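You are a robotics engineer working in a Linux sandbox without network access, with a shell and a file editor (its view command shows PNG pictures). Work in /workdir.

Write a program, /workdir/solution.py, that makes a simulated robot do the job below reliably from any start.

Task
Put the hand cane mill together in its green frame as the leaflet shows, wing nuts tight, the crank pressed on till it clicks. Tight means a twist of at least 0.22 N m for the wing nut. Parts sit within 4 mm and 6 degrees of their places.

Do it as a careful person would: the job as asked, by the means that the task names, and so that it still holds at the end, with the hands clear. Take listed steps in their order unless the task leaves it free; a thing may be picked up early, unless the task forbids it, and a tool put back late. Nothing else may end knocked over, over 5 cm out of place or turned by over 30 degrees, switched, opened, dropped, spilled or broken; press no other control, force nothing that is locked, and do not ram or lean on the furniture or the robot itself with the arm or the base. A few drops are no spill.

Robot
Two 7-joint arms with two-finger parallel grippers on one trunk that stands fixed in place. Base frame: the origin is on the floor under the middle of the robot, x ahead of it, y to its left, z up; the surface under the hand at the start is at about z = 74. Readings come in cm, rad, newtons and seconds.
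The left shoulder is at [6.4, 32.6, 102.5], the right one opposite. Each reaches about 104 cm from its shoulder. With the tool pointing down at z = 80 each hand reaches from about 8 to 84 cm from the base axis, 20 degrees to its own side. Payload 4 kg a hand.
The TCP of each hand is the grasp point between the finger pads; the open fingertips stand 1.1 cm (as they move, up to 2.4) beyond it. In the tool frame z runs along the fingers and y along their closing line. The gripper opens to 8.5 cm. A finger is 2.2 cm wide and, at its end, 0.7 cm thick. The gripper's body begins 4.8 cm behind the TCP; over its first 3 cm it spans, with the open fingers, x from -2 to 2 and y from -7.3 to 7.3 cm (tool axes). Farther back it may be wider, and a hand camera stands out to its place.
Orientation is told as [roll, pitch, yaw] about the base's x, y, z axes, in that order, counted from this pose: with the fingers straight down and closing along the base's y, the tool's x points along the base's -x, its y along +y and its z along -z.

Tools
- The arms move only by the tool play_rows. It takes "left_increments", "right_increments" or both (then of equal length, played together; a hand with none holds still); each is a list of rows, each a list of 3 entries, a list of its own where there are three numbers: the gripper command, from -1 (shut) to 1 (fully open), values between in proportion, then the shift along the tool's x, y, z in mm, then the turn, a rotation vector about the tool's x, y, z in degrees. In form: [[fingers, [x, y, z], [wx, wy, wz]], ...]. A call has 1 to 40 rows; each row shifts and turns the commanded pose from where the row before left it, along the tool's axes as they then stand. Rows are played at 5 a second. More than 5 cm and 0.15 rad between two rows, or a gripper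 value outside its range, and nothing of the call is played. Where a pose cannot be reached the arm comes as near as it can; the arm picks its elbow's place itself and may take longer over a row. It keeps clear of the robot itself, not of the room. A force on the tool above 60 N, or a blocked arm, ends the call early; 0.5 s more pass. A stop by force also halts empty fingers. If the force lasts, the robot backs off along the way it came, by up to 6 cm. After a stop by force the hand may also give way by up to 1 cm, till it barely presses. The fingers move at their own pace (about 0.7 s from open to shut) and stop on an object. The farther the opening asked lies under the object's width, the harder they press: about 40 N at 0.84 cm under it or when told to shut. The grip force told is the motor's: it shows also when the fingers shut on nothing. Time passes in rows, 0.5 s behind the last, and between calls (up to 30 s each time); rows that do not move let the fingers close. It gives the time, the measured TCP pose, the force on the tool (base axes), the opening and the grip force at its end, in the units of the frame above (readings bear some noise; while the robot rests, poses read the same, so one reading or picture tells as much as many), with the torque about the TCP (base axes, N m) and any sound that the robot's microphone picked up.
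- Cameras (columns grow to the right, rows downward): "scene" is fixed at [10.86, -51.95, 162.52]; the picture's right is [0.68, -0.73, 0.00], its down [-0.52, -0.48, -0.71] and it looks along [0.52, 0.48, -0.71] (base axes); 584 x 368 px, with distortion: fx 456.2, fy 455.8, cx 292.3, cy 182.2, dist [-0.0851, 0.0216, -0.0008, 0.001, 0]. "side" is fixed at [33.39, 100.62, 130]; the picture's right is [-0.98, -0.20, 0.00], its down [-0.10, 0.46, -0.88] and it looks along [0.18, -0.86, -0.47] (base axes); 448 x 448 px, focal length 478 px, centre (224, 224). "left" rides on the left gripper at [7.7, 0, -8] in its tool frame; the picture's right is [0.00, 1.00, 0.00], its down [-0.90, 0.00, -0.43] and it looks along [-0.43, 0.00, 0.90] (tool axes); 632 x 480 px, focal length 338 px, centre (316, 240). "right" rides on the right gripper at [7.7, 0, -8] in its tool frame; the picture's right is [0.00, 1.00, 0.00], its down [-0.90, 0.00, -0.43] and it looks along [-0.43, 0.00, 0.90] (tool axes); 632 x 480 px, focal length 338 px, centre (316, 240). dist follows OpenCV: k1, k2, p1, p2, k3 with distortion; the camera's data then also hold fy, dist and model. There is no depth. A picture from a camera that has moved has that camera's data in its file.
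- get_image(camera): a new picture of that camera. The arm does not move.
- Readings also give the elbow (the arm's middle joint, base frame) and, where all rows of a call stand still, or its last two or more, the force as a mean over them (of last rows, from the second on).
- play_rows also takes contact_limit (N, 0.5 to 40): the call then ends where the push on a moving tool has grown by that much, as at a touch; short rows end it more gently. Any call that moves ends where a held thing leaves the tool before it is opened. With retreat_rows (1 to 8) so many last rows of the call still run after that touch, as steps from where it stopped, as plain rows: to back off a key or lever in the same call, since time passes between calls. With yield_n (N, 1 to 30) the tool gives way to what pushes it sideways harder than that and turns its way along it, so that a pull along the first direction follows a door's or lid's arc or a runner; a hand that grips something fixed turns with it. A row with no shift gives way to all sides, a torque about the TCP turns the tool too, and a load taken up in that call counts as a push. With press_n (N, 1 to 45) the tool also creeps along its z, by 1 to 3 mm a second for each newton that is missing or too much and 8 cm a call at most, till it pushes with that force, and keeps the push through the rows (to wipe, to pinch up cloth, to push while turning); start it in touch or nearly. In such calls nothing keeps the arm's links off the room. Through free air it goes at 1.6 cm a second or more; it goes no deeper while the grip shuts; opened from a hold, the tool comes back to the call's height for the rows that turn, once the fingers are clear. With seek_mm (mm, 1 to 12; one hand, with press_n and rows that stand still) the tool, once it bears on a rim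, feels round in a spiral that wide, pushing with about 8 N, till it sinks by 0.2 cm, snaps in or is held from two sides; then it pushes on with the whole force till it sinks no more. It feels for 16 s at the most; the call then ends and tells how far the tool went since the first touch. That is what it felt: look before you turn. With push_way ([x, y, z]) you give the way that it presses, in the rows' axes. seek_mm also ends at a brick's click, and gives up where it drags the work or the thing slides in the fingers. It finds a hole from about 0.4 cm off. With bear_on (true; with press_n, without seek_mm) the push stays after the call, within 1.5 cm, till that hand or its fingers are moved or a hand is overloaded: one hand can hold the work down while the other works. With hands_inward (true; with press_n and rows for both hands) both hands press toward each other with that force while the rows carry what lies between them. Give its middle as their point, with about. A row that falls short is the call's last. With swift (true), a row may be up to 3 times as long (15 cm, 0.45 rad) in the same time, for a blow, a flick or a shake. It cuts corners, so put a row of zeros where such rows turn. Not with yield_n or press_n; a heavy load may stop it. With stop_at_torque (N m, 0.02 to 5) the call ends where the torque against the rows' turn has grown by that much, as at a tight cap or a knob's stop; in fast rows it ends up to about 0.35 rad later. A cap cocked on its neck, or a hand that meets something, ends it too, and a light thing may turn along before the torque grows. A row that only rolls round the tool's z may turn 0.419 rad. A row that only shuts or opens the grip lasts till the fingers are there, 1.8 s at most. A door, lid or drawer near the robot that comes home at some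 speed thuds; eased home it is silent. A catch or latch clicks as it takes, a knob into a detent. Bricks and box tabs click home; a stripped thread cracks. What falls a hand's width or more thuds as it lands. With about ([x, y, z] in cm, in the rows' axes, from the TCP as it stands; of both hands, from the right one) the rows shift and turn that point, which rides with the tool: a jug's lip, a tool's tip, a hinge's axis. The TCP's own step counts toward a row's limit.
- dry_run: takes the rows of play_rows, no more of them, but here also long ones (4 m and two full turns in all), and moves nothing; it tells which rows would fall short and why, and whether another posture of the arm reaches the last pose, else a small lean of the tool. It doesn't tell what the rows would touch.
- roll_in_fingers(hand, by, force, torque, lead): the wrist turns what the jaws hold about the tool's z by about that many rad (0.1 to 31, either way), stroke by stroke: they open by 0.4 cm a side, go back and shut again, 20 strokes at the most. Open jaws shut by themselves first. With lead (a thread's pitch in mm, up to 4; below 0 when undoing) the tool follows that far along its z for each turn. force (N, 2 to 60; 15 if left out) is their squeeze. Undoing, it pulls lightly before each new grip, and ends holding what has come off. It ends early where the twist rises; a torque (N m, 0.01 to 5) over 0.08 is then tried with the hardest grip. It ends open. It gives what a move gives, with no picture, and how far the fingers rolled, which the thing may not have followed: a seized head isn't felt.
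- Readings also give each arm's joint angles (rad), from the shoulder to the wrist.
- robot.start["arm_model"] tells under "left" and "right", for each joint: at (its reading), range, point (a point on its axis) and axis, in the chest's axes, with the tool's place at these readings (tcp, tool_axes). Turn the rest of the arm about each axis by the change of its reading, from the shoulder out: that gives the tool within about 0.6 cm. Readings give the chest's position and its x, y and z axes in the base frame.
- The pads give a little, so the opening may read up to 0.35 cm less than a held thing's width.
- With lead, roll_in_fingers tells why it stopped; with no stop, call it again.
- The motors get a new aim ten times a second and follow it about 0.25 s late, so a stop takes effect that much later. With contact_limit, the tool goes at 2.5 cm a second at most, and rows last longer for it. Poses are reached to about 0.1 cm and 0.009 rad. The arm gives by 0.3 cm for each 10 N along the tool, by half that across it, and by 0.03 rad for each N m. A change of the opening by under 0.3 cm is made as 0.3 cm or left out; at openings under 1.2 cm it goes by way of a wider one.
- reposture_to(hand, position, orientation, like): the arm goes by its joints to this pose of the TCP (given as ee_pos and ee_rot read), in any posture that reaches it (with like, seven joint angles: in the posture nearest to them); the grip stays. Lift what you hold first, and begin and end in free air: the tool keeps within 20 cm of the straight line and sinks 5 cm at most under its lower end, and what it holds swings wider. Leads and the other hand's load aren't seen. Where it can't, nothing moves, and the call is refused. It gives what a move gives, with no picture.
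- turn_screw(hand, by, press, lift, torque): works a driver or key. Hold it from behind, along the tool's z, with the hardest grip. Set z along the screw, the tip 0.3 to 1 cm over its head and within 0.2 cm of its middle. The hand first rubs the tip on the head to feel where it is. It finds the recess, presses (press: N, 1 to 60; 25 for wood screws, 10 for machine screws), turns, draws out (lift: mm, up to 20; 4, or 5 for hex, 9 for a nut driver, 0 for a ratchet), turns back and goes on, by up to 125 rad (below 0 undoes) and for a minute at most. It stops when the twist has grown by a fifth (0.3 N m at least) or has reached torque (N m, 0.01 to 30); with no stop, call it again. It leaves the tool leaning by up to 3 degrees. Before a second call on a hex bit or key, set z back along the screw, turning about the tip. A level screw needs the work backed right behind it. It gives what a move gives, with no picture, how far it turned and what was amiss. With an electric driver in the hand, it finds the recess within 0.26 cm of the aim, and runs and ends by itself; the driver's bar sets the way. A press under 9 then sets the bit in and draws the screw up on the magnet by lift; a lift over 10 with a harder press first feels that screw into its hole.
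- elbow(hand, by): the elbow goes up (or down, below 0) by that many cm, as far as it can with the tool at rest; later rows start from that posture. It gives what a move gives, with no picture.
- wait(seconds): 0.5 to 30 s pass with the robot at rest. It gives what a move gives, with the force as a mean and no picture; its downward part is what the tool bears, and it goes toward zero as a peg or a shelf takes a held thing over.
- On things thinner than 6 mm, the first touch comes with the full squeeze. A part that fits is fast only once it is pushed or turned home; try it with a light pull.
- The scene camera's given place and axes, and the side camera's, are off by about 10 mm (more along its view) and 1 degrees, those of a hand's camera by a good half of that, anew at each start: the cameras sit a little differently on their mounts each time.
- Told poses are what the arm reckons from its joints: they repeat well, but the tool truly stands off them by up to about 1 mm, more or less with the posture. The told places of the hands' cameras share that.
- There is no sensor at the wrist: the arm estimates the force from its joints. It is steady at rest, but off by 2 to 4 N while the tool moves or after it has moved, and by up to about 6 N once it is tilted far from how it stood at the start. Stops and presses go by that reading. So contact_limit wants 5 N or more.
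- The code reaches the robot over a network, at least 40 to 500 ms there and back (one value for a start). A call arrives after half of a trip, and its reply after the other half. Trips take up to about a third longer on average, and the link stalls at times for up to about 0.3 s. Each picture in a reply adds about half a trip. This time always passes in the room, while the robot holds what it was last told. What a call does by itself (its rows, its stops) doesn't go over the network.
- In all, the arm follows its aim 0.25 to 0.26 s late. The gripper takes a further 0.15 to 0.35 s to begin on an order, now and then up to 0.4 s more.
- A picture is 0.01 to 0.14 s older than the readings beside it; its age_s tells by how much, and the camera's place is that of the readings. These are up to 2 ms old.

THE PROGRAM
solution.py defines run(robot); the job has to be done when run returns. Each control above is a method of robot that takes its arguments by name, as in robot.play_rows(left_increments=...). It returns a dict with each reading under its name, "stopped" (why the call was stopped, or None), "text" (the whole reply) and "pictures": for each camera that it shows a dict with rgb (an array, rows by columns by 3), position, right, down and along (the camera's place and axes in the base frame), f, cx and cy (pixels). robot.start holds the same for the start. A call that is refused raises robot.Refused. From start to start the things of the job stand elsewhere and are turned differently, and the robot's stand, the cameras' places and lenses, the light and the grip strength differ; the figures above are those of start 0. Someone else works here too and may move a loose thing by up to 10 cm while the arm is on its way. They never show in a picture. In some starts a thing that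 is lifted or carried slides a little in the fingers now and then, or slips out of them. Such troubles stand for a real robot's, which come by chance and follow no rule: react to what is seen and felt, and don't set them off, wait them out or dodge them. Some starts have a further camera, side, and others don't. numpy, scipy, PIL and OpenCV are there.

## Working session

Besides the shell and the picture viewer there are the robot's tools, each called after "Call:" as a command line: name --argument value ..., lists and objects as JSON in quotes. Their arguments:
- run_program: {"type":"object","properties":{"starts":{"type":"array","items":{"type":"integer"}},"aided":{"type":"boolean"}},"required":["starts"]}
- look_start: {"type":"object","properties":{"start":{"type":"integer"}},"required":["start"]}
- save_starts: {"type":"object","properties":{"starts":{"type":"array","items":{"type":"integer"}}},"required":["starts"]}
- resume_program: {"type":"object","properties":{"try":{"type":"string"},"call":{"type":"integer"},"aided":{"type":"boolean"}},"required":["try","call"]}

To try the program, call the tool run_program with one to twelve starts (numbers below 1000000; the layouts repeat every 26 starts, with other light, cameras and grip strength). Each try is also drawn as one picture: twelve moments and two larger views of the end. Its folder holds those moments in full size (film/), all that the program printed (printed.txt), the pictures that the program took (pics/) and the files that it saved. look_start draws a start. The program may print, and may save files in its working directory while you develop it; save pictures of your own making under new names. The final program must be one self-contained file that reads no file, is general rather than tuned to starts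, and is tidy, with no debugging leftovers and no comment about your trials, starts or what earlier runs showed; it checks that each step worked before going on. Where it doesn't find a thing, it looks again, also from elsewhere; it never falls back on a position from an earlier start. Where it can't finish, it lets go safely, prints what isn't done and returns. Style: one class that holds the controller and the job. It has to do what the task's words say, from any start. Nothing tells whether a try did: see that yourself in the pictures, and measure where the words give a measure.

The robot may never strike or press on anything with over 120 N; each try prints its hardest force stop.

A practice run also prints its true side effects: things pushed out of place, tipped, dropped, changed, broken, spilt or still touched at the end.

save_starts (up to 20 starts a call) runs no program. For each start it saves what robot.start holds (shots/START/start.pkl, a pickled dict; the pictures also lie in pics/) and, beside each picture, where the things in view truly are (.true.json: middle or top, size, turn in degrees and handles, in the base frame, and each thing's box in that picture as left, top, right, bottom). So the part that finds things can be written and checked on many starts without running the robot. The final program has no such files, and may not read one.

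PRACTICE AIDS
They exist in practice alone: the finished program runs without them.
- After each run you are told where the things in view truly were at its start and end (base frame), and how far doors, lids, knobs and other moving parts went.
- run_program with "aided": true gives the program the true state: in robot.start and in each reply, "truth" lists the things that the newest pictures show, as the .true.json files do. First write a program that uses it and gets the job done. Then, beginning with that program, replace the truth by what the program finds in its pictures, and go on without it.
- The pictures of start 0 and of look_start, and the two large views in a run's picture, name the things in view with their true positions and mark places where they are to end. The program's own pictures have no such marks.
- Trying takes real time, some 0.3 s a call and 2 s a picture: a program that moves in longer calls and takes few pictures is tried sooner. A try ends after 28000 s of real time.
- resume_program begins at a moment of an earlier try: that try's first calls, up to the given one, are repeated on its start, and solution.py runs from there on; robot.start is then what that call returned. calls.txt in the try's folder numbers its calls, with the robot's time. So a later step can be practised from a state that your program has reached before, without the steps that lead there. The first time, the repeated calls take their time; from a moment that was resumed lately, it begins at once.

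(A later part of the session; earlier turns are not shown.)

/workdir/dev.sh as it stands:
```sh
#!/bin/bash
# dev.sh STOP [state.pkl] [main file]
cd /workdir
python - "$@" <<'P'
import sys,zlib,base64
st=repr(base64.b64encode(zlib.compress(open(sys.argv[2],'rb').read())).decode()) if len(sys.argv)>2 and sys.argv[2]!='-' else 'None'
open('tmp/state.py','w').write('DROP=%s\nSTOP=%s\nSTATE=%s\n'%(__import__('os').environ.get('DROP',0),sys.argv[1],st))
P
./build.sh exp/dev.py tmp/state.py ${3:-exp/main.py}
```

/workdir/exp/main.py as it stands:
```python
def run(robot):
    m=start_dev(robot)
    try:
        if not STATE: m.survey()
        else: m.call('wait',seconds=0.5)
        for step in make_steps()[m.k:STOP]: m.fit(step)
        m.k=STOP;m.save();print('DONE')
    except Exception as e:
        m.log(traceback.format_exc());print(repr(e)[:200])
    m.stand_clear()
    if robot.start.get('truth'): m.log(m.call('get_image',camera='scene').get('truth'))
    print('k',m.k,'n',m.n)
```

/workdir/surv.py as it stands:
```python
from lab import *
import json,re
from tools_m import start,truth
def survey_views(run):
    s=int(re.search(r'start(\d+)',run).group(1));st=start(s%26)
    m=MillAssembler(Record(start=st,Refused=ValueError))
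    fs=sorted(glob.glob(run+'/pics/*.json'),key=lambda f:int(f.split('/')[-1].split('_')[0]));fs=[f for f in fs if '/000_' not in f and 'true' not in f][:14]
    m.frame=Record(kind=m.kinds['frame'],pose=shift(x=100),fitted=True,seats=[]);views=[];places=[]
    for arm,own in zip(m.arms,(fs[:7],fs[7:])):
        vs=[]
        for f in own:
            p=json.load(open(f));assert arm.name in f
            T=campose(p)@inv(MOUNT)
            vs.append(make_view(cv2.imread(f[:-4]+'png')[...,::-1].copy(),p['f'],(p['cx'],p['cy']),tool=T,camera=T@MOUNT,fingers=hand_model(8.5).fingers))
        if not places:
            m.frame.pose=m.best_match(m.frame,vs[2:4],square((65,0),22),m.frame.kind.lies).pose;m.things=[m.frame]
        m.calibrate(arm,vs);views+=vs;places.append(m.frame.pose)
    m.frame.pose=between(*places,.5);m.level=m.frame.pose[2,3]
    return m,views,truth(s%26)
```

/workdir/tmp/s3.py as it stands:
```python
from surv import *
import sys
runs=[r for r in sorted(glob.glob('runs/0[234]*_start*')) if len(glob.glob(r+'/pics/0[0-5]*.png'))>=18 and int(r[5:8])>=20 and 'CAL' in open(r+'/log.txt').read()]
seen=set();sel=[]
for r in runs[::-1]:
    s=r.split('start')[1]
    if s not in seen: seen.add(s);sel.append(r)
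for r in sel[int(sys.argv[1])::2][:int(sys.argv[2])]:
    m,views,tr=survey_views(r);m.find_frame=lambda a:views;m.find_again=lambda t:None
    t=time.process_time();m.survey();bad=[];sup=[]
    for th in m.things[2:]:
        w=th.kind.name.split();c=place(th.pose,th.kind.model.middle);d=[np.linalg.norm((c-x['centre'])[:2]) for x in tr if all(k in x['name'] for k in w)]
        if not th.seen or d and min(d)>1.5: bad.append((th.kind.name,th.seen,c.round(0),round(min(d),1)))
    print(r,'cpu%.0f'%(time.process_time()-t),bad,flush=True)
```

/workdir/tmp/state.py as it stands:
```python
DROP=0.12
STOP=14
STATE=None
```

```bash
cd /workdir; while pgrep -f "tmp/s3.py" >/dev/null; do sleep 5; done; cat tmp/s0.txt; DROP=0.12 ./dev.sh 14 -; ps aux --sort=-%cpu | head -3 | cut -c1-100
```

```text
runs/038_start76 cpu90 []
runs/038_start72 cpu96 []
runs/038_start67 cpu99 []
1920 solution.py
USER       PID %CPU %MEM    VSZ   RSS TTY      STAT START   TIME COMMAND
root         1  0.4  0.3  67428 14580 ?        S<Ll Dec26   3:26 /process_api --firecracker-init --a
```

Call:
run_program --starts '[104,106,107,109,111,112,114,115,120,121,123,125]'

```text
start 104: the program ran to its end; ended at 1764 s after 850 calls; force stops 0; side effects: none; picture: runs/041_start104/film.png
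truly, at the start (base frame, cm): juice pan middle [69.0, 30.2, 75.6], turned -62.0 degrees; pulp strainer middle [63.7, 50.7, 75.4], turned -47.0 degrees; short roller middle [53.0, 31.6, 77.6], turned -157.0 degrees; long roller middle [46.0, 27.1, 77.6], turned -157.0 degrees; tall bearing block middle [44.8, 4.9, 76.3], turned -50.0 degrees; short bearing block middle [51.4, 2.9, 75.6], turned -178.0 degrees; tall bearing block middle [68.4, -9.4, 76.3], turned -86.0 degrees; short bearing block middle [77.4, -39.2, 75.6], turned 34.0 degrees; gear guard middle [83.6, -30.3, 79.5], turned -138.0 degrees; top bridge middle [50.4, -11.4, 75.3], turned 53.0 degrees; feed chute middle [87.4, -20.9, 75.0], turned 174.0 degrees; wing nut middle [68.8, -36.8, 74.6], turned -76.0 degrees; wing nut middle [55.9, -27.5, 74.6], turned 33.0 degrees; mill crank middle [72.0, -28.1, 75.2], turned 1.0 degrees; roller rest middle [49.4, 29.2, 75.9], turned -67.0 degrees
truly, at the end (base frame, cm): juice pan middle [62.9, 9.9, 76.6], turned -90.0 degrees; pulp strainer middle [62.9, 10.0, 78.6], turned 91.0 degrees; short roller middle [64.0, 10.8, 82.5], turned 180.0 degrees; long roller middle [64.0, 9.5, 87.1], turned 180.0 degrees; tall bearing block middle [64.0, 15.7, 84.8], turned 90.0 degrees; short bearing block middle [64.0, 15.6, 88.8], turned -90.0 degrees; tall bearing block middle [64.0, 4.4, 84.8], turned -90.0 degrees; short bearing block middle [64.0, 4.4, 88.8], turned 91.0 degrees; gear guard middle [64.0, 19.0, 84.7], turned -91.0 degrees; top bridge middle [64.0, 9.9, 91.8], turned 90.0 degrees; feed chute middle [58.2, 10.0, 85.0], turned -90.0 degrees; wing nut middle [62.1, 4.4, 92.3], turned 137.0 degrees; wing nut middle [65.9, 15.6, 92.3], turned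 131.0 degrees; mill crank middle [64.1, -2.0, 82.9], turned 0.0 degrees; roller rest middle [49.5, 29.2, 75.9], turned -67.0 degrees
80 stopped in row 1 (left hand): the held thing left the tool
169 dropped
363 dropped
391 stopped in row 6 (left hand): the held thing left the tool
582 dropped
625 stopped in row 6 (left hand): the held thing left the tool
780 stopped in row 7 (right hand): the held thing left the tool
DONE
k 14 n 850

start 106: the program ran to its end; ended at 1541 s after 784 calls; force stops 0; side effects: none; picture: runs/041_start106/film.png
truly, at the start (base frame, cm): juice pan middle [72.0, 13.3, 75.6], turned 81.0 degrees; pulp strainer middle [73.7, 28.8, 75.4], turned -69.0 degrees; short roller middle [58.9, 26.8, 77.6], turned -170.0 degrees; long roller middle [51.1, 24.0, 77.6], turned -170.0 degrees; tall bearing block middle [36.5, -17.0, 76.3], turned -152.0 degrees; short bearing block middle [42.5, -45.3, 75.6], turned -50.0 degrees; tall bearing block middle [54.7, -42.1, 76.3], turned -32.0 degrees; short bearing block middle [45.5, -11.0, 75.6], turned 47.0 degrees; gear guard middle [75.1, -16.2, 79.5], turned 103.0 degrees; top bridge middle [38.9, -27.3, 75.3], turned 22.0 degrees; feed chute middle [88.6, -48.6, 75.0], turned -99.0 degrees; wing nut middle [53.1, -8.6, 74.6], turned -103.0 degrees; wing nut middle [59.1, -28.5, 74.6], turned 96.0 degrees; mill crank middle [68.2, -38.8, 75.2], turned 2.0 degrees; roller rest middle [55.0, 25.3, 75.9], turned -80.0 degrees
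truly, at the end (base frame, cm): juice pan middle [62.8, -5.0, 76.6], turned 90.0 degrees; pulp strainer middle [62.8, -5.0, 78.6], turned -90.0 degrees; short roller middle [64.0, -4.1, 82.5], turned -180.0 degrees; long roller middle [64.0, -5.4, 87.1], turned -180.0 degrees; tall bearing block middle [64.0, 0.7, 84.8], turned 90.0 degrees; short bearing block middle [64.0, -10.5, 88.8], turned -90.0 degrees; tall bearing block middle [64.0, -10.5, 84.8], turned -90.0 degrees; short bearing block middle [64.0, 0.7, 88.8], turned -90.0 degrees; gear guard middle [64.1, 4.0, 84.7], turned -90.0 degrees; top bridge middle [64.1, -5.0, 91.8], turned 90.0 degrees; feed chute middle [58.3, -5.0, 85.0], turned -90.0 degrees; wing nut middle [65.9, 0.6, 92.3], turned -40.0 degrees; wing nut middle [62.1, -10.6, 92.3], turned -56.0 degrees; mill crank middle [64.3, -16.9, 82.9], turned 0.0 degrees; roller rest middle [55.0, 25.3, 75.9], turned -80.0 degrees
108 dropped
185 dropped
213 something lies under the tall block
220 something lies under the tall block
227 something lies under the tall block
234 something lies under the tall block
241 something lies under the tall block
248 something lies under the tall block
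280 the fingers struck the tall block
586 dropped
DONE
k 14 n 784

start 107: the program ran to its end; ended at 1294 s after 716 calls; force stops 0; side effects: none; picture: runs/041_start107/film.png
truly, at the start (base frame, cm): juice pan middle [75.4, 14.8, 75.6], turned 147.0 degrees; pulp strainer middle [66.4, 36.7, 75.4], turned -83.0 degrees; short roller middle [50.5, 20.0, 77.6], turned 153.0 degrees; long roller middle [42.6, 22.5, 77.6], turned 153.0 degrees; tall bearing block middle [48.4, 5.5, 76.3], turned 81.0 degrees; short bearing block middle [42.4, -15.9, 75.6], turned -123.0 degrees; tall bearing block middle [77.2, -13.0, 76.3], turned 70.0 degrees; short bearing block middle [62.2, -22.5, 75.6], turned 107.0 degrees; gear guard middle [78.5, -38.1, 79.5], turned -129.0 degrees; top bridge middle [69.0, -27.5, 75.3], turned -90.0 degrees; feed chute middle [78.9, -25.0, 75.0], turned -89.0 degrees; wing nut middle [58.3, -27.9, 74.6], turned 104.0 degrees; wing nut middle [52.6, -14.6, 74.6], turned -57.0 degrees; mill crank middle [60.9, -41.5, 75.2], turned -2.0 degrees; roller rest middle [46.5, 21.2, 75.9], turned -117.0 degrees
truly, at the end (base frame, cm): juice pan middle [62.7, 0.1, 76.6], turned 90.0 degrees; pulp strainer middle [62.7, -0.1, 78.6], turned 90.0 degrees; short roller middle [64.0, 0.8, 82.5], turned 0.0 degrees; long roller middle [64.0, -0.5, 87.1], turned 180.0 degrees; tall bearing block middle [64.0, 5.7, 84.8], turned -90.0 degrees; short bearing block middle [64.0, -5.6, 88.8], turned -90.0 degrees; tall bearing block middle [64.0, -5.6, 84.8], turned 90.0 degrees; short bearing block middle [64.0, 5.6, 88.8], turned 90.0 degrees; gear guard middle [64.0, 9.0, 84.7], turned -90.0 degrees; top bridge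 middle [63.9, 0.1, 91.8], turned -90.0 degrees; feed chute middle [58.3, 0.0, 85.0], turned -90.0 degrees; wing nut middle [62.1, -5.6, 92.3], turned -51.0 degrees; wing nut middle [65.9, 5.6, 92.3], turned 137.0 degrees; mill crank middle [64.2, -12.0, 82.9], turned 0.0 degrees; roller rest middle [45.8, 21.5, 75.9], turned -119.0 degrees
112 dropped
136 the part doesn't come up
249 dropped
649 stopped in row 10 (right hand): the held thing left the tool
DONE
k 14 n 716

start 109: the program ran to its end; ended at 1319 s after 675 calls; force stops 0; side effects: none; picture: runs/041_start109/film.png
truly, at the start (base frame, cm): juice pan middle [76.4, 14.6, 75.6], turned 8.0 degrees; pulp strainer middle [77.6, 35.8, 75.4], turned 85.0 degrees; short roller middle [50.7, 27.9, 77.6], turned -157.0 degrees; long roller middle [43.7, 23.4, 77.6], turned -157.0 degrees; tall bearing block middle [54.7, -37.2, 76.3], turned -55.0 degrees; short bearing block middle [55.5, -13.2, 75.6], turned 122.0 degrees; tall bearing block middle [49.3, -10.3, 76.3], turned -131.0 degrees; short bearing block middle [46.7, -26.6, 75.6], turned 95.0 degrees; gear guard middle [70.3, -50.2, 79.5], turned 167.0 degrees; top bridge middle [71.3, -18.2, 75.3], turned -168.0 degrees; feed chute middle [83.9, -45.9, 75.0], turned -110.0 degrees; wing nut middle [52.1, -0.5, 74.6], turned 138.0 degrees; wing nut middle [34.2, -29.5, 74.6], turned 102.0 degrees; mill crank middle [56.4, -28.0, 75.2], turned -14.0 degrees; roller rest middle [47.2, 25.5, 75.9], turned -67.0 degrees
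truly, at the end (base frame, cm): juice pan middle [62.8, 0.0, 76.6], turned -90.0 degrees; pulp strainer middle [62.8, 0.0, 78.6], turned 90.0 degrees; short roller middle [64.0, 0.9, 82.5], turned 180.0 degrees; long roller middle [64.0, -0.4, 87.1], turned -180.0 degrees; tall bearing block middle [64.0, -5.5, 84.8], turned -90.0 degrees; short bearing block middle [64.0, 5.7, 88.8], turned -90.0 degrees; tall bearing block middle [64.0, 5.7, 84.8], turned 90.0 degrees; short bearing block middle [64.0, -5.6, 88.8], turned 90.0 degrees; gear guard middle [64.0, 9.1, 84.7], turned -90.0 degrees; top bridge middle [64.0, 0.1, 91.8], turned -90.0 degrees; feed chute middle [58.3, 0.1, 85.0], turned -90.0 degrees; wing nut middle [65.9, 5.6, 92.3], turned 133.0 degrees; wing nut middle [62.1, -5.6, 92.3], turned -45.0 degrees; mill crank middle [64.1, -11.9, 82.9], turned 1.0 degrees; roller rest middle [47.1, 25.4, 75.9], turned -65.0 degrees
196 dropped
DONE
k 14 n 675

start 111: the program ran to its end; ended at 1049 s after 642 calls; force stops 0; side effects: none; picture: runs/041_start111/film.png
truly, at the start (base frame, cm): juice pan middle [76.4, 37.6, 75.6], turned 78.0 degrees; pulp strainer middle [40.7, 41.1, 75.4], turned -169.0 degrees; short roller middle [63.4, 38.7, 77.6], turned -175.0 degrees; long roller middle [55.3, 36.6, 77.6], turned -175.0 degrees; tall bearing block middle [62.5, -22.2, 76.3], turned 51.0 degrees; short bearing block middle [41.6, -30.1, 75.6], turned 144.0 degrees; tall bearing block middle [49.4, 21.3, 76.3], turned -149.0 degrees; short bearing block middle [64.9, -32.9, 75.6], turned 37.0 degrees; gear guard middle [70.6, -41.7, 79.5], turned 123.0 degrees; top bridge middle [76.3, -0.5, 75.3], turned 55.0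 degrees; feed chute middle [48.0, -4.7, 75.0], turned 2.0 degrees; wing nut middle [63.1, -8.8, 74.6], turned 120.0 degrees; wing nut middle [87.4, -22.7, 74.6], turned 73.0 degrees; mill crank middle [73.6, -22.8, 75.2], turned -20.0 degrees; roller rest middle [59.3, 37.6, 75.9], turned -85.0 degrees
truly, at the end (base frame, cm): juice pan middle [62.8, 10.0, 76.6], turned 89.0 degrees; pulp strainer middle [62.8, 10.0, 78.6], turned -91.0 degrees; short roller middle [64.0, 10.8, 82.5], turned 180.0 degrees; long roller middle [64.0, 9.5, 87.1], turned -180.0 degrees; tall bearing block middle [64.0, 4.5, 84.8], turned -90.0 degrees; short bearing block middle [64.0, 4.5, 88.8], turned -90.0 degrees; tall bearing block middle [64.0, 15.7, 84.8], turned -90.0 degrees; short bearing block middle [64.0, 15.6, 88.8], turned 90.0 degrees; gear guard middle [64.0, 19.1, 84.7], turned -90.0 degrees; top bridge middle [64.1, 10.1, 91.8], turned 90.0 degrees; feed chute middle [58.3, 10.1, 85.0], turned -90.0 degrees; wing nut middle [65.9, 15.6, 92.3], turned -43.0 degrees; wing nut middle [62.1, 4.4, 92.3], turned -46.0 degrees; mill crank middle [64.2, -2.0, 82.9], turned 0.0 degrees; roller rest middle [59.3, 37.6, 75.9], turned -85.0 degrees
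DONE
k 14 n 642

start 112: the program ran to its end; ended at 1147 s after 642 calls; force stops 0; side effects: none; picture: runs/041_start112/film.png
truly, at the start (base frame, cm): juice pan middle [71.2, 17.3, 75.6], turned 139.0 degrees; pulp strainer middle [73.8, 39.1, 75.4], turned 139.0 degrees; short roller middle [50.3, 18.8, 77.6], turned 151.0 degrees; long roller middle [42.4, 21.5, 77.6], turned 151.0 degrees; tall bearing block middle [56.1, -14.8, 76.3], turned 176.0 degrees; short bearing block middle [63.6, -54.4, 75.6], turned 166.0 degrees; tall bearing block middle [49.8, 5.3, 76.3], turned -114.0 degrees; short bearing block middle [51.0, -20.2, 75.6], turned 167.0 degrees; gear guard middle [77.3, -40.8, 79.5], turned 118.0 degrees; top bridge middle [61.5, -26.0, 75.3], turned 159.0 degrees; feed chute middle [76.8, -9.9, 75.0], turned 90.0 degrees; wing nut middle [79.1, 1.6, 74.6], turned -134.0 degrees; wing nut middle [37.2, -19.5, 74.6], turned -98.0 degrees; mill crank middle [54.4, -39.1, 75.2], turned 25.0 degrees; roller rest middle [46.2, 20.1, 75.9], turned -119.0 degrees
truly, at the end (base frame, cm): juice pan middle [62.7, -0.1, 76.6], turned -90.0 degrees; pulp strainer middle [62.8, -0.1, 78.6], turned 90.0 degrees; short roller middle [64.0, 0.8, 82.5], turned 180.0 degrees; long roller middle [64.0, -0.5, 87.1], turned -180.0 degrees; tall bearing block middle [64.0, -5.5, 84.8], turned 90.0 degrees; short bearing block middle [64.0, -5.5, 88.8], turned 90.0 degrees; tall bearing block middle [64.0, 5.7, 84.8], turned 90.0 degrees; short bearing block middle [64.0, 5.7, 88.8], turned 90.0 degrees; gear guard middle [64.1, 9.1, 84.7], turned -90.0 degrees; top bridge middle [64.0, 0.0, 91.8], turned 90.0 degrees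; feed chute middle [58.3, 0.0, 85.0], turned -90.0 degrees; wing nut middle [65.9, 5.6, 92.3], turned 134.0 degrees; wing nut middle [62.1, -5.6, 92.3], turned -43.0 degrees; mill crank middle [64.1, -12.0, 82.9], turned 1.0 degrees; roller rest middle [46.3, 20.1, 75.9], turned -119.0 degrees
60 dropped
DONE
k 14 n 642

start 114: the program ran to its end; ended at 1246 s after 716 calls; force stops 0; side effects: none; picture: runs/041_start114/film.png
truly, at the start (base frame, cm): juice pan middle [75.4, 26.7, 75.6], turned 177.0 degrees; pulp strainer middle [74.7, 52.7, 75.4], turned -86.0 degrees; short roller middle [57.4, 35.2, 77.6], turned 169.0 degrees; long roller middle [49.1, 35.5, 77.6], turned 169.0 degrees; tall bearing block middle [76.2, -13.9, 76.3], turned 70.0 degrees; short bearing block middle [73.4, -6.0, 75.6], turned -70.0 degrees; tall bearing block middle [46.1, 7.3, 76.3], turned 58.0 degrees; short bearing block middle [39.0, -17.7, 75.6], turned -26.0 degrees; gear guard middle [72.7, -39.8, 79.5], turned -158.0 degrees; top bridge middle [60.0, -12.3, 75.3], turned -142.0 degrees; feed chute middle [77.4, 7.1, 75.0], turned 98.0 degrees; wing nut middle [58.5, -37.4, 74.6], turned 99.0 degrees; wing nut middle [81.8, -30.4, 74.6], turned -147.0 degrees; mill crank middle [70.7, -27.8, 75.2], turned -4.0 degrees; roller rest middle [53.2, 35.3, 75.9], turned -101.0 degrees
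truly, at the end (base frame, cm): juice pan middle [62.8, 10.0, 76.6], turned 90.0 degrees; pulp strainer middle [62.8, 10.0, 78.6], turned -90.0 degrees; short roller middle [64.0, 10.8, 82.5], turned -180.0 degrees; long roller middle [64.0, 9.5, 87.1], turned -180.0 degrees; tall bearing block middle [64.0, 4.5, 84.8], turned 90.0 degrees; short bearing block middle [64.0, 15.7, 88.8], turned -90.0 degrees; tall bearing block middle [64.0, 15.7, 84.8], turned 90.0 degrees; short bearing block middle [64.0, 4.5, 88.8], turned 90.0 degrees; gear guard middle [64.0, 19.1, 84.7], turned -90.0 degrees; top bridge middle [64.1, 10.0, 91.8], turned 90.0 degrees; feed chute middle [58.3, 10.0, 85.0], turned -90.0 degrees; wing nut middle [62.1, 4.4, 92.3], turned -38.0 degrees; mill crank middle [64.2, -2.0, 82.9], turned 0.0 degrees; roller rest middle [53.2, 35.3, 75.9], turned -101.0 degrees
152 the part doesn't come up
171 stopped in row 6 (left hand): the held thing left the tool
519 stopped in row 4 (right hand): the held thing left the tool
DONE
k 14 n 716

start 115: the program ran to its end; ended at 1097 s after 603 calls; force stops 0; side effects: none; picture: runs/041_start115/film.png
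truly, at the start (base frame, cm): juice pan middle [65.5, 29.3, 75.6], turned -2.0 degrees; pulp strainer middle [93.2, 39.0, 75.4], turned 96.0 degrees; short roller middle [53.8, 30.7, 77.6], turned -155.0 degrees; long roller middle [46.9, 26.0, 77.6], turned -155.0 degrees; tall bearing block middle [54.1, -5.7, 76.3], turned 154.0 degrees; short bearing block middle [47.3, -35.1, 75.6], turned -49.0 degrees; tall bearing block middle [37.0, -7.2, 76.3], turned -48.0 degrees; short bearing block middle [49.1, -25.4, 75.6], turned -24.0 degrees; gear guard middle [83.6, -23.7, 79.5], turned -64.0 degrees; top bridge middle [73.1, -10.6, 75.3], turned -131.0 degrees; feed chute middle [72.1, -50.6, 75.0], turned -54.0 degrees; wing nut middle [50.4, 1.8, 74.6], turned 63.0 degrees; wing nut middle [56.6, -45.4, 74.6], turned -178.0 degrees; mill crank middle [70.0, -26.7, 75.2], turned -6.0 degrees; roller rest middle [50.3, 28.2, 75.9], turned -65.0 degrees
truly, at the end (base frame, cm): juice pan middle [62.9, 4.9, 76.6], turned -90.0 degrees; pulp strainer middle [62.8, 4.9, 78.6], turned 90.0 degrees; short roller middle [64.0, 5.8, 82.5], turned -180.0 degrees; long roller middle [64.0, 4.5, 87.1], turned -180.0 degrees; tall bearing block middle [64.0, 10.7, 84.8], turned 90.0 degrees; short bearing block middle [64.0, -0.6, 88.8], turned -89.0 degrees; tall bearing block middle [64.0, -0.5, 84.8], turned 90.0 degrees; short bearing block middle [64.0, 10.6, 88.8], turned 90.0 degrees; gear guard middle [64.0, 14.0, 84.7], turned -90.0 degrees; top bridge middle [64.0, 5.0, 91.8], turned -89.0 degrees; feed chute middle [58.3, 5.0, 85.0], turned -90.0 degrees; wing nut middle [65.9, 10.6, 92.3], turned 137.0 degrees; wing nut middle [62.1, -0.6, 92.3], turned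 135.0 degrees; mill crank middle [64.1, -7.0, 82.9], turned 1.0 degrees; roller rest middle [50.4, 28.3, 75.9], turned -65.0 degrees
DONE
k 14 n 603

start 120: the program ran to its end; ended at 1391 s after 782 calls; force stops 0; side effects: none; picture: runs/041_start120/film.png
truly, at the start (base frame, cm): juice pan middle [71.3, 6.7, 75.6], turned 1.0 degrees; pulp strainer middle [80.4, 29.8, 75.4], turned 19.0 degrees; short roller middle [60.5, 17.2, 77.6], turned 177.0 degrees; long roller middle [52.3, 16.2, 77.6], turned 177.0 degrees; tall bearing block middle [46.3, -4.2, 76.3], turned -104.0 degrees; short bearing block middle [72.8, -21.8, 75.6], turned 161.0 degrees; tall bearing block middle [46.3, -49.3, 76.3], turned -84.0 degrees; short bearing block middle [41.8, -25.1, 75.6], turned -7.0 degrees; gear guard middle [91.5, -50.8, 79.5], turned 4.0 degrees; top bridge middle [69.0, -35.6, 75.3], turned -85.0 degrees; feed chute middle [81.2, -38.9, 75.0], turned -111.0 degrees; wing nut middle [54.1, -21.4, 74.6], turned 132.0 degrees; wing nut middle [59.8, -26.0, 74.6], turned -90.0 degrees; mill crank middle [60.4, -52.4, 75.2], turned -3.0 degrees; roller rest middle [56.3, 16.6, 75.9], turned -93.0 degrees
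truly, at the end (base frame, cm): juice pan middle [62.7, -10.0, 76.6], turned 90.0 degrees; pulp strainer middle [62.8, -10.0, 78.6], turned -90.0 degrees; short roller middle [64.0, -9.2, 82.5], turned -180.0 degrees; long roller middle [64.0, -10.4, 87.1], turned -180.0 degrees; tall bearing block middle [64.0, -4.3, 84.8], turned 90.0 degrees; short bearing block middle [64.0, -4.3, 88.8], turned 90.0 degrees; tall bearing block middle [64.0, -15.5, 84.8], turned -90.0 degrees; short bearing block middle [64.0, -15.5, 88.8], turned -90.0 degrees; gear guard middle [64.0, -0.9, 84.7], turned -90.0 degrees; top bridge middle [64.0, -10.0, 91.8], turned -90.0 degrees; feed chute middle [58.3, -10.0, 85.0], turned -90.0 degrees; wing nut middle [65.9, -4.4, 92.3], turned 137.0 degrees; wing nut middle [62.1, -15.6, 92.3], turned -36.0 degrees; mill crank middle [64.1, -21.9, 82.9], turned 1.0 degrees; roller rest middle [56.3, 16.6, 75.9], turned -93.0 degrees
155 stopped in row 5 (right hand): the held thing left the tool
223 dropped
340 stopped in row 7 (right hand): the held thing left the tool
365 stopped in row 12 (right hand): the held thing left the tool
424 stopped in row 6 (right hand): the held thing left the tool
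DONE
k 14 n 781

start 121: the program ran to its end; ended at 1507 s after 928 calls; force stops 0; side effects: none; picture: runs/041_start121/film.png
truly, at the start (base frame, cm): juice pan middle [73.7, 15.2, 75.6], turned 141.0 degrees; pulp strainer middle [73.2, 35.3, 75.4], turned -129.0 degrees; short roller middle [51.0, 31.1, 77.6], turned -160.0 degrees; long roller middle [43.8, 26.9, 77.6], turned -160.0 degrees; tall bearing block middle [60.6, 15.0, 76.3], turned -41.0 degrees; short bearing block middle [37.7, -1.4, 75.6], turned -23.0 degrees; tall bearing block middle [53.2, -25.6, 76.3], turned -84.0 degrees; short bearing block middle [45.2, -39.3, 75.6], turned 101.0 degrees; gear guard middle [89.1, -37.4, 79.5], turned -30.0 degrees; top bridge middle [69.5, -23.4, 75.3], turned -23.0 degrees; feed chute middle [96.6, -28.0, 75.0], turned 6.0 degrees; wing nut middle [35.9, -23.3, 74.6], turned -121.0 degrees; wing nut middle [76.6, -8.1, 74.6], turned -30.0 degrees; mill crank middle [71.7, -37.0, 75.2], turned 25.0 degrees; roller rest middle [47.4, 28.9, 75.9], turned -70.0 degrees
truly, at the end (base frame, cm): juice pan middle [62.7, -0.1, 76.6], turned 90.0 degrees; pulp strainer middle [62.8, -0.1, 78.6], turned -90.0 degrees; short roller middle [64.0, 0.7, 82.5], turned 180.0 degrees; long roller middle [64.0, -0.4, 87.1], turned -180.0 degrees; tall bearing block middle [64.0, 5.7, 84.8], turned 90.0 degrees; short bearing block middle [64.0, 5.7, 88.8], turned 90.0 degrees; tall bearing block middle [64.0, -5.5, 84.8], turned -90.0 degrees; short bearing block middle [64.0, -5.6, 88.8], turned -90.0 degrees; gear guard middle [64.0, 9.0, 84.7], turned -89.0 degrees; top bridge middle [64.0, 0.0, 91.8], turned 90.0 degrees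; feed chute middle [58.3, 0.0, 85.0], turned -90.0 degrees; wing nut middle [62.1, -5.6, 92.3], turned -44.0 degrees; wing nut middle [65.9, 5.6, 92.3], turned 136.0 degrees; mill crank middle [64.3, -11.9, 82.9], turned 0.0 degrees; roller rest middle [47.5, 28.9, 75.9], turned -70.0 degrees
61 something lies under the juice pan
103 the part doesn't come up
208 dropped
301 stopped in row 8 (right hand): the held thing left the tool
326 stopped in row 19 (right hand): the held thing left the tool
462 stopped in row 8 (right hand): the held thing left the tool
663 stopped in row 37 (right hand): the held thing left the tool
856 stopped in row 13 (right hand): the held thing left the tool
DONE
k 14 n 927

start 123: the program ran to its end; ended at 1288 s after 630 calls; force stops 0; side effects: none; picture: runs/041_start123/film.png
truly, at the start (base frame, cm): juice pan middle [69.6, 15.7, 75.6], turned -100.0 degrees; pulp strainer middle [86.5, 34.2, 75.4], turned -85.0 degrees; short roller middle [54.4, 29.1, 77.6], turned -163.0 degrees; long roller middle [47.0, 25.3, 77.6], turned -163.0 degrees; tall bearing block middle [46.7, 12.9, 76.3], turned -95.0 degrees; short bearing block middle [42.9, -11.6, 75.6], turned 21.0 degrees; tall bearing block middle [41.1, -23.3, 76.3], turned -96.0 degrees; short bearing block middle [62.5, -27.9, 75.6], turned -61.0 degrees; gear guard middle [51.1, -21.5, 79.5], turned 114.0 degrees; top bridge middle [79.3, -4.5, 75.3], turned -60.0 degrees; feed chute middle [64.5, -19.3, 75.0], turned 175.0 degrees; wing nut middle [47.8, -12.9, 74.6], turned -50.0 degrees; wing nut middle [47.1, 1.0, 74.6], turned -137.0 degrees; mill crank middle [78.4, -37.5, 75.2], turned 7.0 degrees; roller rest middle [50.7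, 27.1, 75.9], turned -73.0 degrees
truly, at the end (base frame, cm): juice pan middle [62.8, 0.0, 76.6], turned -90.0 degrees; pulp strainer middle [62.8, 0.0, 78.6], turned -90.0 degrees; short roller middle [64.0, 0.9, 82.5], turned 180.0 degrees; long roller middle [64.0, -0.4, 87.1], turned 180.0 degrees; tall bearing block middle [64.0, 5.7, 84.8], turned 90.0 degrees; short bearing block middle [64.0, 5.7, 88.8], turned 90.0 degrees; tall bearing block middle [64.0, -5.5, 84.8], turned -90.0 degrees; short bearing block middle [64.0, -5.5, 88.8], turned -90.0 degrees; gear guard middle [64.0, 9.0, 84.7], turned -90.0 degrees; top bridge middle [64.1, 0.0, 91.8], turned -90.0 degrees; feed chute middle [58.3, 0.1, 85.0], turned -90.0 degrees; wing nut middle [62.1, -5.6, 92.3], turned -54.0 degrees; wing nut middle [65.9, 5.6, 92.3], turned 134.0 degrees; mill crank middle [64.2, -11.9, 82.9], turned 0.0 degrees; roller rest middle [50.7, 27.1, 75.9], turned -73.0 degrees
327 dropped
DONE
k 14 n 630

start 125: the program ran to its end; ended at 1149 s after 645 calls; force stops 0; side effects: none; picture: runs/041_start125/film.png
truly, at the start (base frame, cm): juice pan middle [71.0, 18.6, 75.6], turned -93.0 degrees; pulp strainer middle [72.4, 42.1, 75.4], turned 178.0 degrees; short roller middle [51.9, 26.3, 77.6], turned 148.0 degrees; long roller middle [44.2, 29.4, 77.6], turned 148.0 degrees; tall bearing block middle [45.0, -29.3, 76.3], turned 22.0 degrees; short bearing block middle [52.6, -44.6, 75.6], turned -113.0 degrees; tall bearing block middle [52.8, -3.7, 76.3], turned 26.0 degrees; short bearing block middle [42.7, -49.5, 75.6], turned -105.0 degrees; gear guard middle [88.9, -43.8, 79.5], turned 108.0 degrees; top bridge middle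 [57.6, -15.9, 75.3], turned 143.0 degrees; feed chute middle [72.6, -25.4, 75.0], turned 55.0 degrees; wing nut middle [52.8, 9.0, 74.6], turned 27.0 degrees; wing nut middle [55.2, -29.9, 74.6], turned -33.0 degrees; mill crank middle [68.7, -38.4, 75.2], turned -1.0 degrees; roller rest middle [48.0, 27.8, 75.9], turned -122.0 degrees
truly, at the end (base frame, cm): juice pan middle [62.8, 0.0, 76.6], turned -90.0 degrees; pulp strainer middle [63.0, 0.0, 78.6], turned 90.0 degrees; short roller middle [64.0, 0.8, 82.5], turned -180.0 degrees; long roller middle [64.0, -0.4, 87.1], turned -180.0 degrees; tall bearing block middle [64.0, -5.5, 84.8], turned -90.0 degrees; short bearing block middle [64.0, 5.7, 88.8], turned 90.0 degrees; tall bearing block middle [64.0, 5.7, 84.8], turned 90.0 degrees; short bearing block middle [64.0, -5.5, 88.8], turned -90.0 degrees; gear guard middle [64.0, 9.1, 84.7], turned -90.0 degrees; top bridge middle [64.1, 0.1, 91.8], turned 90.0 degrees; feed chute middle [58.3, 0.1, 85.0], turned -90.0 degrees; wing nut middle [65.9, 5.6, 92.3], turned -46.0 degrees; wing nut middle [62.1, -5.6, 92.3], turned 140.0 degrees; mill crank middle [64.1, -11.9, 82.9], turned 1.0 degrees; roller rest middle [47.9, 27.8, 75.9], turned -122.0 degrees
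343 dropped
DONE
k 14 n 645
```

```bash
cd /workdir; grep -E "SITS wing|tighten" runs/041_start114/log.txt | cut -c1-140; echo ==106; awk '$1>=178 && $1<=292' runs/041_start106/log.txt | grep -v -E "drift|STATE|wait" | cut -c1-185 | head -75
```

```text
498 t882  tighten True 0.79 0.1176923076923077 0.36
502 t885 SITS wing nut True q0.60 L266 [-0.01 -0.02 -0.  ] [ 0.02  0.01 -0.  ]
649 t1139  tighten True 0.75 0.16 0.36
653 t1142 SITS wing nut True q0.64 L259 [-0.02  0.    0.01] [ 0.    0.01 -0.01]
==106
180 t378   rows 4 {'contact_limit': 25} [54.62, -42.12, 81.94] F [-1.6, 1.2, -3.8] T -0.1 w 2.08 
181 t378  grip tall block q0.83 L853 d [-0.01 -0.    0.  ] [0.04 0.12 0.01] w 2.08
181 t378 PLAN tall block right held w2.1 lean1@-140 cam58 -> lean0@178 cam-0 [ 63.95 -10.61  82.38] cpu0.4
182 t382 DROPPED tall block [ 58.69 -28.57  92.94]
183 t384   extra {'heard': 'thud'}
185 t388 TROUBLE dropped ['ile "solution.py", line 1702, in advance', 'File "solution.py", line 1567, in insert', 'File "solution.py", line 974, in travel', 'solution.py", line 1814, in
187 t392   rows 10 {'contact_limit': 20} [58.68, -28.56, 103.88] F [-1.0, -0.2, -1.3] T -0.19 w 0.0 
187 t392 FIND tall block
189 t395  route right True [ 55.33 -28.84  94.86] err [0.06 0.39] cpu0.0 3s [ 0.27  0.29  0.24  1.97 -0.17  0.46  0.16]
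193 t401  route right True [ 52.86 -33.57  93.53] err [0.13 0.27] cpu0.0 4s [ 0.32  0.27  0.46  2.07 -0.5   0.43 -0.62]
196 t408  route right True [ 52.11 -24.6   93.53] err [0.06 0.18] cpu0.0 7s [ 0.19  0.26 -0.02  2.06  0.16  0.39  0.96]
197 t408  find tall block 3 q0.72 [ 61.47 -34.57  74.96] [0. 1. 0.] []
197 t408 PLAN tall block right  w3.0 lean15@34 cam33 -> lean15@-90 cam-90 [ 50.   -33.66  75.02] cpu2.3
199 t416  route right True [ 57.74 -37.04  85.89] err [0.08 0.36] cpu0.0 8s [-0.24  0.59 -0.07  1.76 -0.25  0.62  0.95]
200 t416  place tall block True q0.70 L395 [ 61.46 -34.54  75.03] d [0.04 0.07 0.01] [ 0.03 -0.24 -0.08]
201 t420   rows 10 {'contact_limit': 7} [58.92, -36.28, 81.31] F [0.0, 1.9, -0.7] T -0.21 w 4.16 
202 t420  place tall block True q0.81 L499 [ 61.49 -34.54  75.03] d [-0.02  0.    0.02] [0.04 0.07 0.01]
203 t423   rows 8 {'contact_limit': 7} [59.53, -35.82, 77.88] F [-0.5, 1.4, -0.3] T -0.17 w 4.16 
204 t424   rows 4 {'contact_limit': 7} [59.76, -35.7, 77.28] F [0.0, 0.9, 0.7] T -0.2 w 4.16 
207 t430   rows 7 {'contact_limit': 25} [58.7, -34.65, 79.3] F [-0.5, 1.7, -3.7] T -0.1 w 3.0 
208 t430  grip tall block q0.77 L613 d [-0.   -0.01  0.01] [ 0.04 -0.02 -0.08] w 3.0
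208 t430 PLAN tall block right held w3.0 lean15@32 cam33 -> lean15@-90 cam-90 [ 50.   -33.66  75.02] cpu2.3
210 t439  route right True [ 49.99 -33.86  79.27] err [0.09 0.36] cpu0.1 9s [ 0.72  0.85  0.89  1.87 -0.55  0.75 -1.18]
211 t439  grip tall block q0.76 L613 d [-0. -0.  0.] [ 0. -0. -0.] w 3.0
212 t441   rows 4 {'contact_limit': 7} [50.05, -33.86, 78.89] F [0.3, 1.0, -0.2] T -0.07 w 3.0 stopped in row 3 (right hand): the force on the tool changed by as much as was asked; the 
213 t442 TROUBLE something lies under the tall block ['File "solution.py", line 1749, in fit', 'ile "solution.py", line 1885, in advance', 'ile "solution.py", line 1704, in advance', 'l
215 t444  grip tall block q0.76 L613 d [-0.  0.  0.] [ 0. -0. -0.] w 3.0
215 t444 PLAN tall block right held w3.0 lean15@-89 cam-90 -> lean15@60 cam60 [ 48.83 -38.03  75.02] cpu1.8
217 t454  route right True [ 48.94 -37.86  79.28] err [0.01 0.38] cpu0.1 10s [-0.5   0.66 -0.28  1.98 -0.2   0.47  1.5 ]
218 t454  grip tall block q0.76 L613 d [-0.  0.  0.] [-0. -0.  0.] w 3.0
219 t456   rows 3 {'contact_limit': 7} [49.02, -37.86, 78.92] F [0.7, 0.6, 0.7] T -0.15 w 3.0 stopped in row 3 (right hand): the force on the tool changed by as much as was asked; the c
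220 t457 TROUBLE something lies under the tall block ['File "solution.py", line 1749, in fit', 'ile "solution.py", line 1885, in advance', 'ile "solution.py", line 1704, in advance', 'l
222 t459  grip tall block q0.77 L613 d [-0.  0.  0.] [ 0. -0. -0.] w 3.0
222 t459 PLAN tall block right held w3.0 lean15@60 cam60 -> lean15@60 cam60 [ 48.83 -41.03  75.02] cpu2.2
224 t463  route right True [ 48.94 -40.86  79.28] err [0.03 0.55] cpu0.0 4s [-0.57  0.68 -0.29  1.94 -0.18  0.52  1.55]
225 t463  grip tall block q0.77 L613 d [-0.  0.  0.] [ 0. -0. -0.] w 3.0
226 t465   rows 3 {'contact_limit': 7} [49.13, -40.98, 78.94] F [0.5, 1.1, 0.6] T 0.01 w 3.0 stopped in row 3 (right hand): the force on the tool changed by as much as was asked; the co
227 t466 TROUBLE something lies under the tall block ['File "solution.py", line 1749, in fit', 'ile "solution.py", line 1885, in advance', 'ile "solution.py", line 1704, in advance', 'l
229 t468  grip tall block q0.77 L613 d [-0.  0.  0.] [ 0. -0. -0.] w 3.0
229 t468 PLAN tall block right held w3.0 lean15@61 cam60 -> lean15@-90 cam-90 [ 50.   -36.66  75.02] cpu2.0
231 t479  route right True [ 49.99 -36.86  79.28] err [0.07 0.27] cpu0.1 11s [ 0.64  0.83  0.85  1.88 -0.52  0.7  -1.14]
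232 t479  grip tall block q0.76 L613 d [-0.  0.  0.] [ 0. -0. -0.] w 3.0
233 t481   rows 3 {'contact_limit': 7} [50.22, -36.93, 78.96] F [-0.7, 0.4, 1.5] T -0.11 w 3.0 stopped in row 3 (right hand): the force on the tool changed by as much as was asked; the 
234 t482 TROUBLE something lies under the tall block ['File "solution.py", line 1749, in fit', 'ile "solution.py", line 1885, in advance', 'ile "solution.py", line 1704, in advance', 'l
236 t484  grip tall block q0.76 L613 d [-0.  0.  0.] [ 0. -0. -0.] w 3.0
236 t484 PLAN tall block right held w3.0 lean15@-91 cam-90 -> lean15@-60 cam-60 [ 48.83 -33.97  75.02] cpu1.9
238 t488  route right True [ 48.92 -34.15  79.28] err [0.11 0.17] cpu0.0 5s [ 0.6   0.69  0.67  2.05 -0.42  0.43 -0.76]
239 t488  grip tall block q0.75 L612 d [-0. -0.  0.] [ 0. -0. -0.] w 3.0
240 t490   rows 3 {'contact_limit': 7} [49.11, -34.28, 78.86] F [-1.5, -0.2, -1.5] T -0.02 w 3.0 stopped in row 3 (right hand): the force on the tool changed by as much as was asked; th
241 t491 TROUBLE something lies under the tall block ['File "solution.py", line 1749, in fit', 'ile "solution.py", line 1885, in advance', 'ile "solution.py", line 1704, in advance', 'l
243 t493  grip tall block q0.65 L612 d [ 0. -0.  0.] [ 0.    0.01 -0.  ] w 3.0
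243 t493 PLAN tall block right held w3.0 lean15@-60 cam-60 -> lean15@-30 cam-30 [ 47.97 -34.83  75.02] cpu1.6
245 t498  route right True [ 48.14 -34.94  79.28] err [0.05 0.11] cpu0.0 4s [ 0.32  0.58  0.36  2.17 -0.27  0.2  -0.3 ]
246 t498  grip tall block q0.79 L638 d [-0.03 -0.    0.04] [-0.2   2.75 -0.07] w 3.0
247 t500   rows 3 {'contact_limit': 7} [48.25, -35.01, 78.75] F [-0.3, 0.5, 0.7] T -0.01 w 3.0 stopped in row 3 (right hand): the force on the tool changed by as much as was asked; the 
248 t501 TROUBLE something lies under the tall block ['File "solution.py", line 1749, in fit', 'ile "solution.py", line 1885, in advance', 'ile "solution.py", line 1704, in advance', 'l
250 t503  grip tall block q0.79 L638 d [0. 0. 0.] [-0.    0.01  0.  ] w 3.0
250 t503 PLAN tall block right held w3.0 lean14@-31 cam-30 -> lean15@-90 cam-90 [ 47.   -33.66  75.02] cpu1.8
252 t509  route right True [ 46.98 -33.94  79.35] err [0.13 0.38] cpu0.0 6s [ 0.67  0.75  0.8   1.98 -0.5   0.64 -1.18]
253 t509  grip tall block q0.77 L638 d [-0.  0. -0.] [-0.    0.    0.01] w 3.0
254 t511   rows 4 {'contact_limit': 7} [47.06, -33.95, 77.83] F [-0.1, 0.8, -1.6] T 0.15 w 3.0 
255 t513   rows 4 {'contact_limit': 5} [47.03, -33.98, 77.73] F [-0.1, 1.4, -0.9] T 0.08 w 3.0 stopped in row 4 (right hand): the force on the tool changed by as much as was asked; the 
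257 t515 PLAN tall block right  w3.0 lean30@90 cam-90 -> lean60@60 cam60 [ 47.   -36.    73.97] cpu2.1
259 t520  route right True [ 47.   -43.2   84.83] err [0.06 0.35] cpu0.0 5s [-0.26  0.74  0.48  1.7  -0.75  1.26 -0.47]
260 t520  place tall block True q0.47 L602 [ 46.89 -35.89  75.02] d [-0.27 -0.   -0.1 ] [-0.01  4.08  0.09]
261 t524   rows 10 {'contact_limit': 7} [47.28, -40.62, 80.52] F [-0.7, -0.2, 1.1] T -0.18 w 4.19 
262 t524  place tall block False q0.44 L640 [ 46.89 -35.89  75.02] d [0. 0. 0.] [0. 0. 0.]
262 t524 FIND tall block
264 t529  route right True [ 43.54 -35.65  93.57] err [0.06 0.28] cpu0.0 6s [ 0.21  0.06  0.31  2.32 -0.11  0.33  0.12]
268 t535  route right True [ 40.37 -39.94  92.23] err [0.16 0.42] cpu0.0 4s [ 0.15  0.04  0.45  2.41 -0.38  0.29 -0.66]
271 t542  route right True [ 41.01 -30.96  92.23] err [0.14 0.36] cpu0.0 7s [0.26 0.04 0.14 2.4  0.27 0.27 0.79]
272 t542  find tall block 3 q0.62 [ 46.82 -36.03  75.06] [0. 1. 0.] []
272 t542 PLAN tall block right  w3.0 lean30@90 cam-89 -> lean60@60 cam60 [ 47.   -36.    73.97] cpu2.0
274 t554  route right True [ 46.83 -43.23  84.87] err [0.09 0.35] cpu0.0 12s [-0.2   0.75  0.57  1.71 -0.8   1.3  -0.41]
275 t554  place tall block True q0.50 L583 [ 46.89 -35.94  75.06] d [-0.07 -0.   -0.09] [0.02 3.44 0.09]
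```

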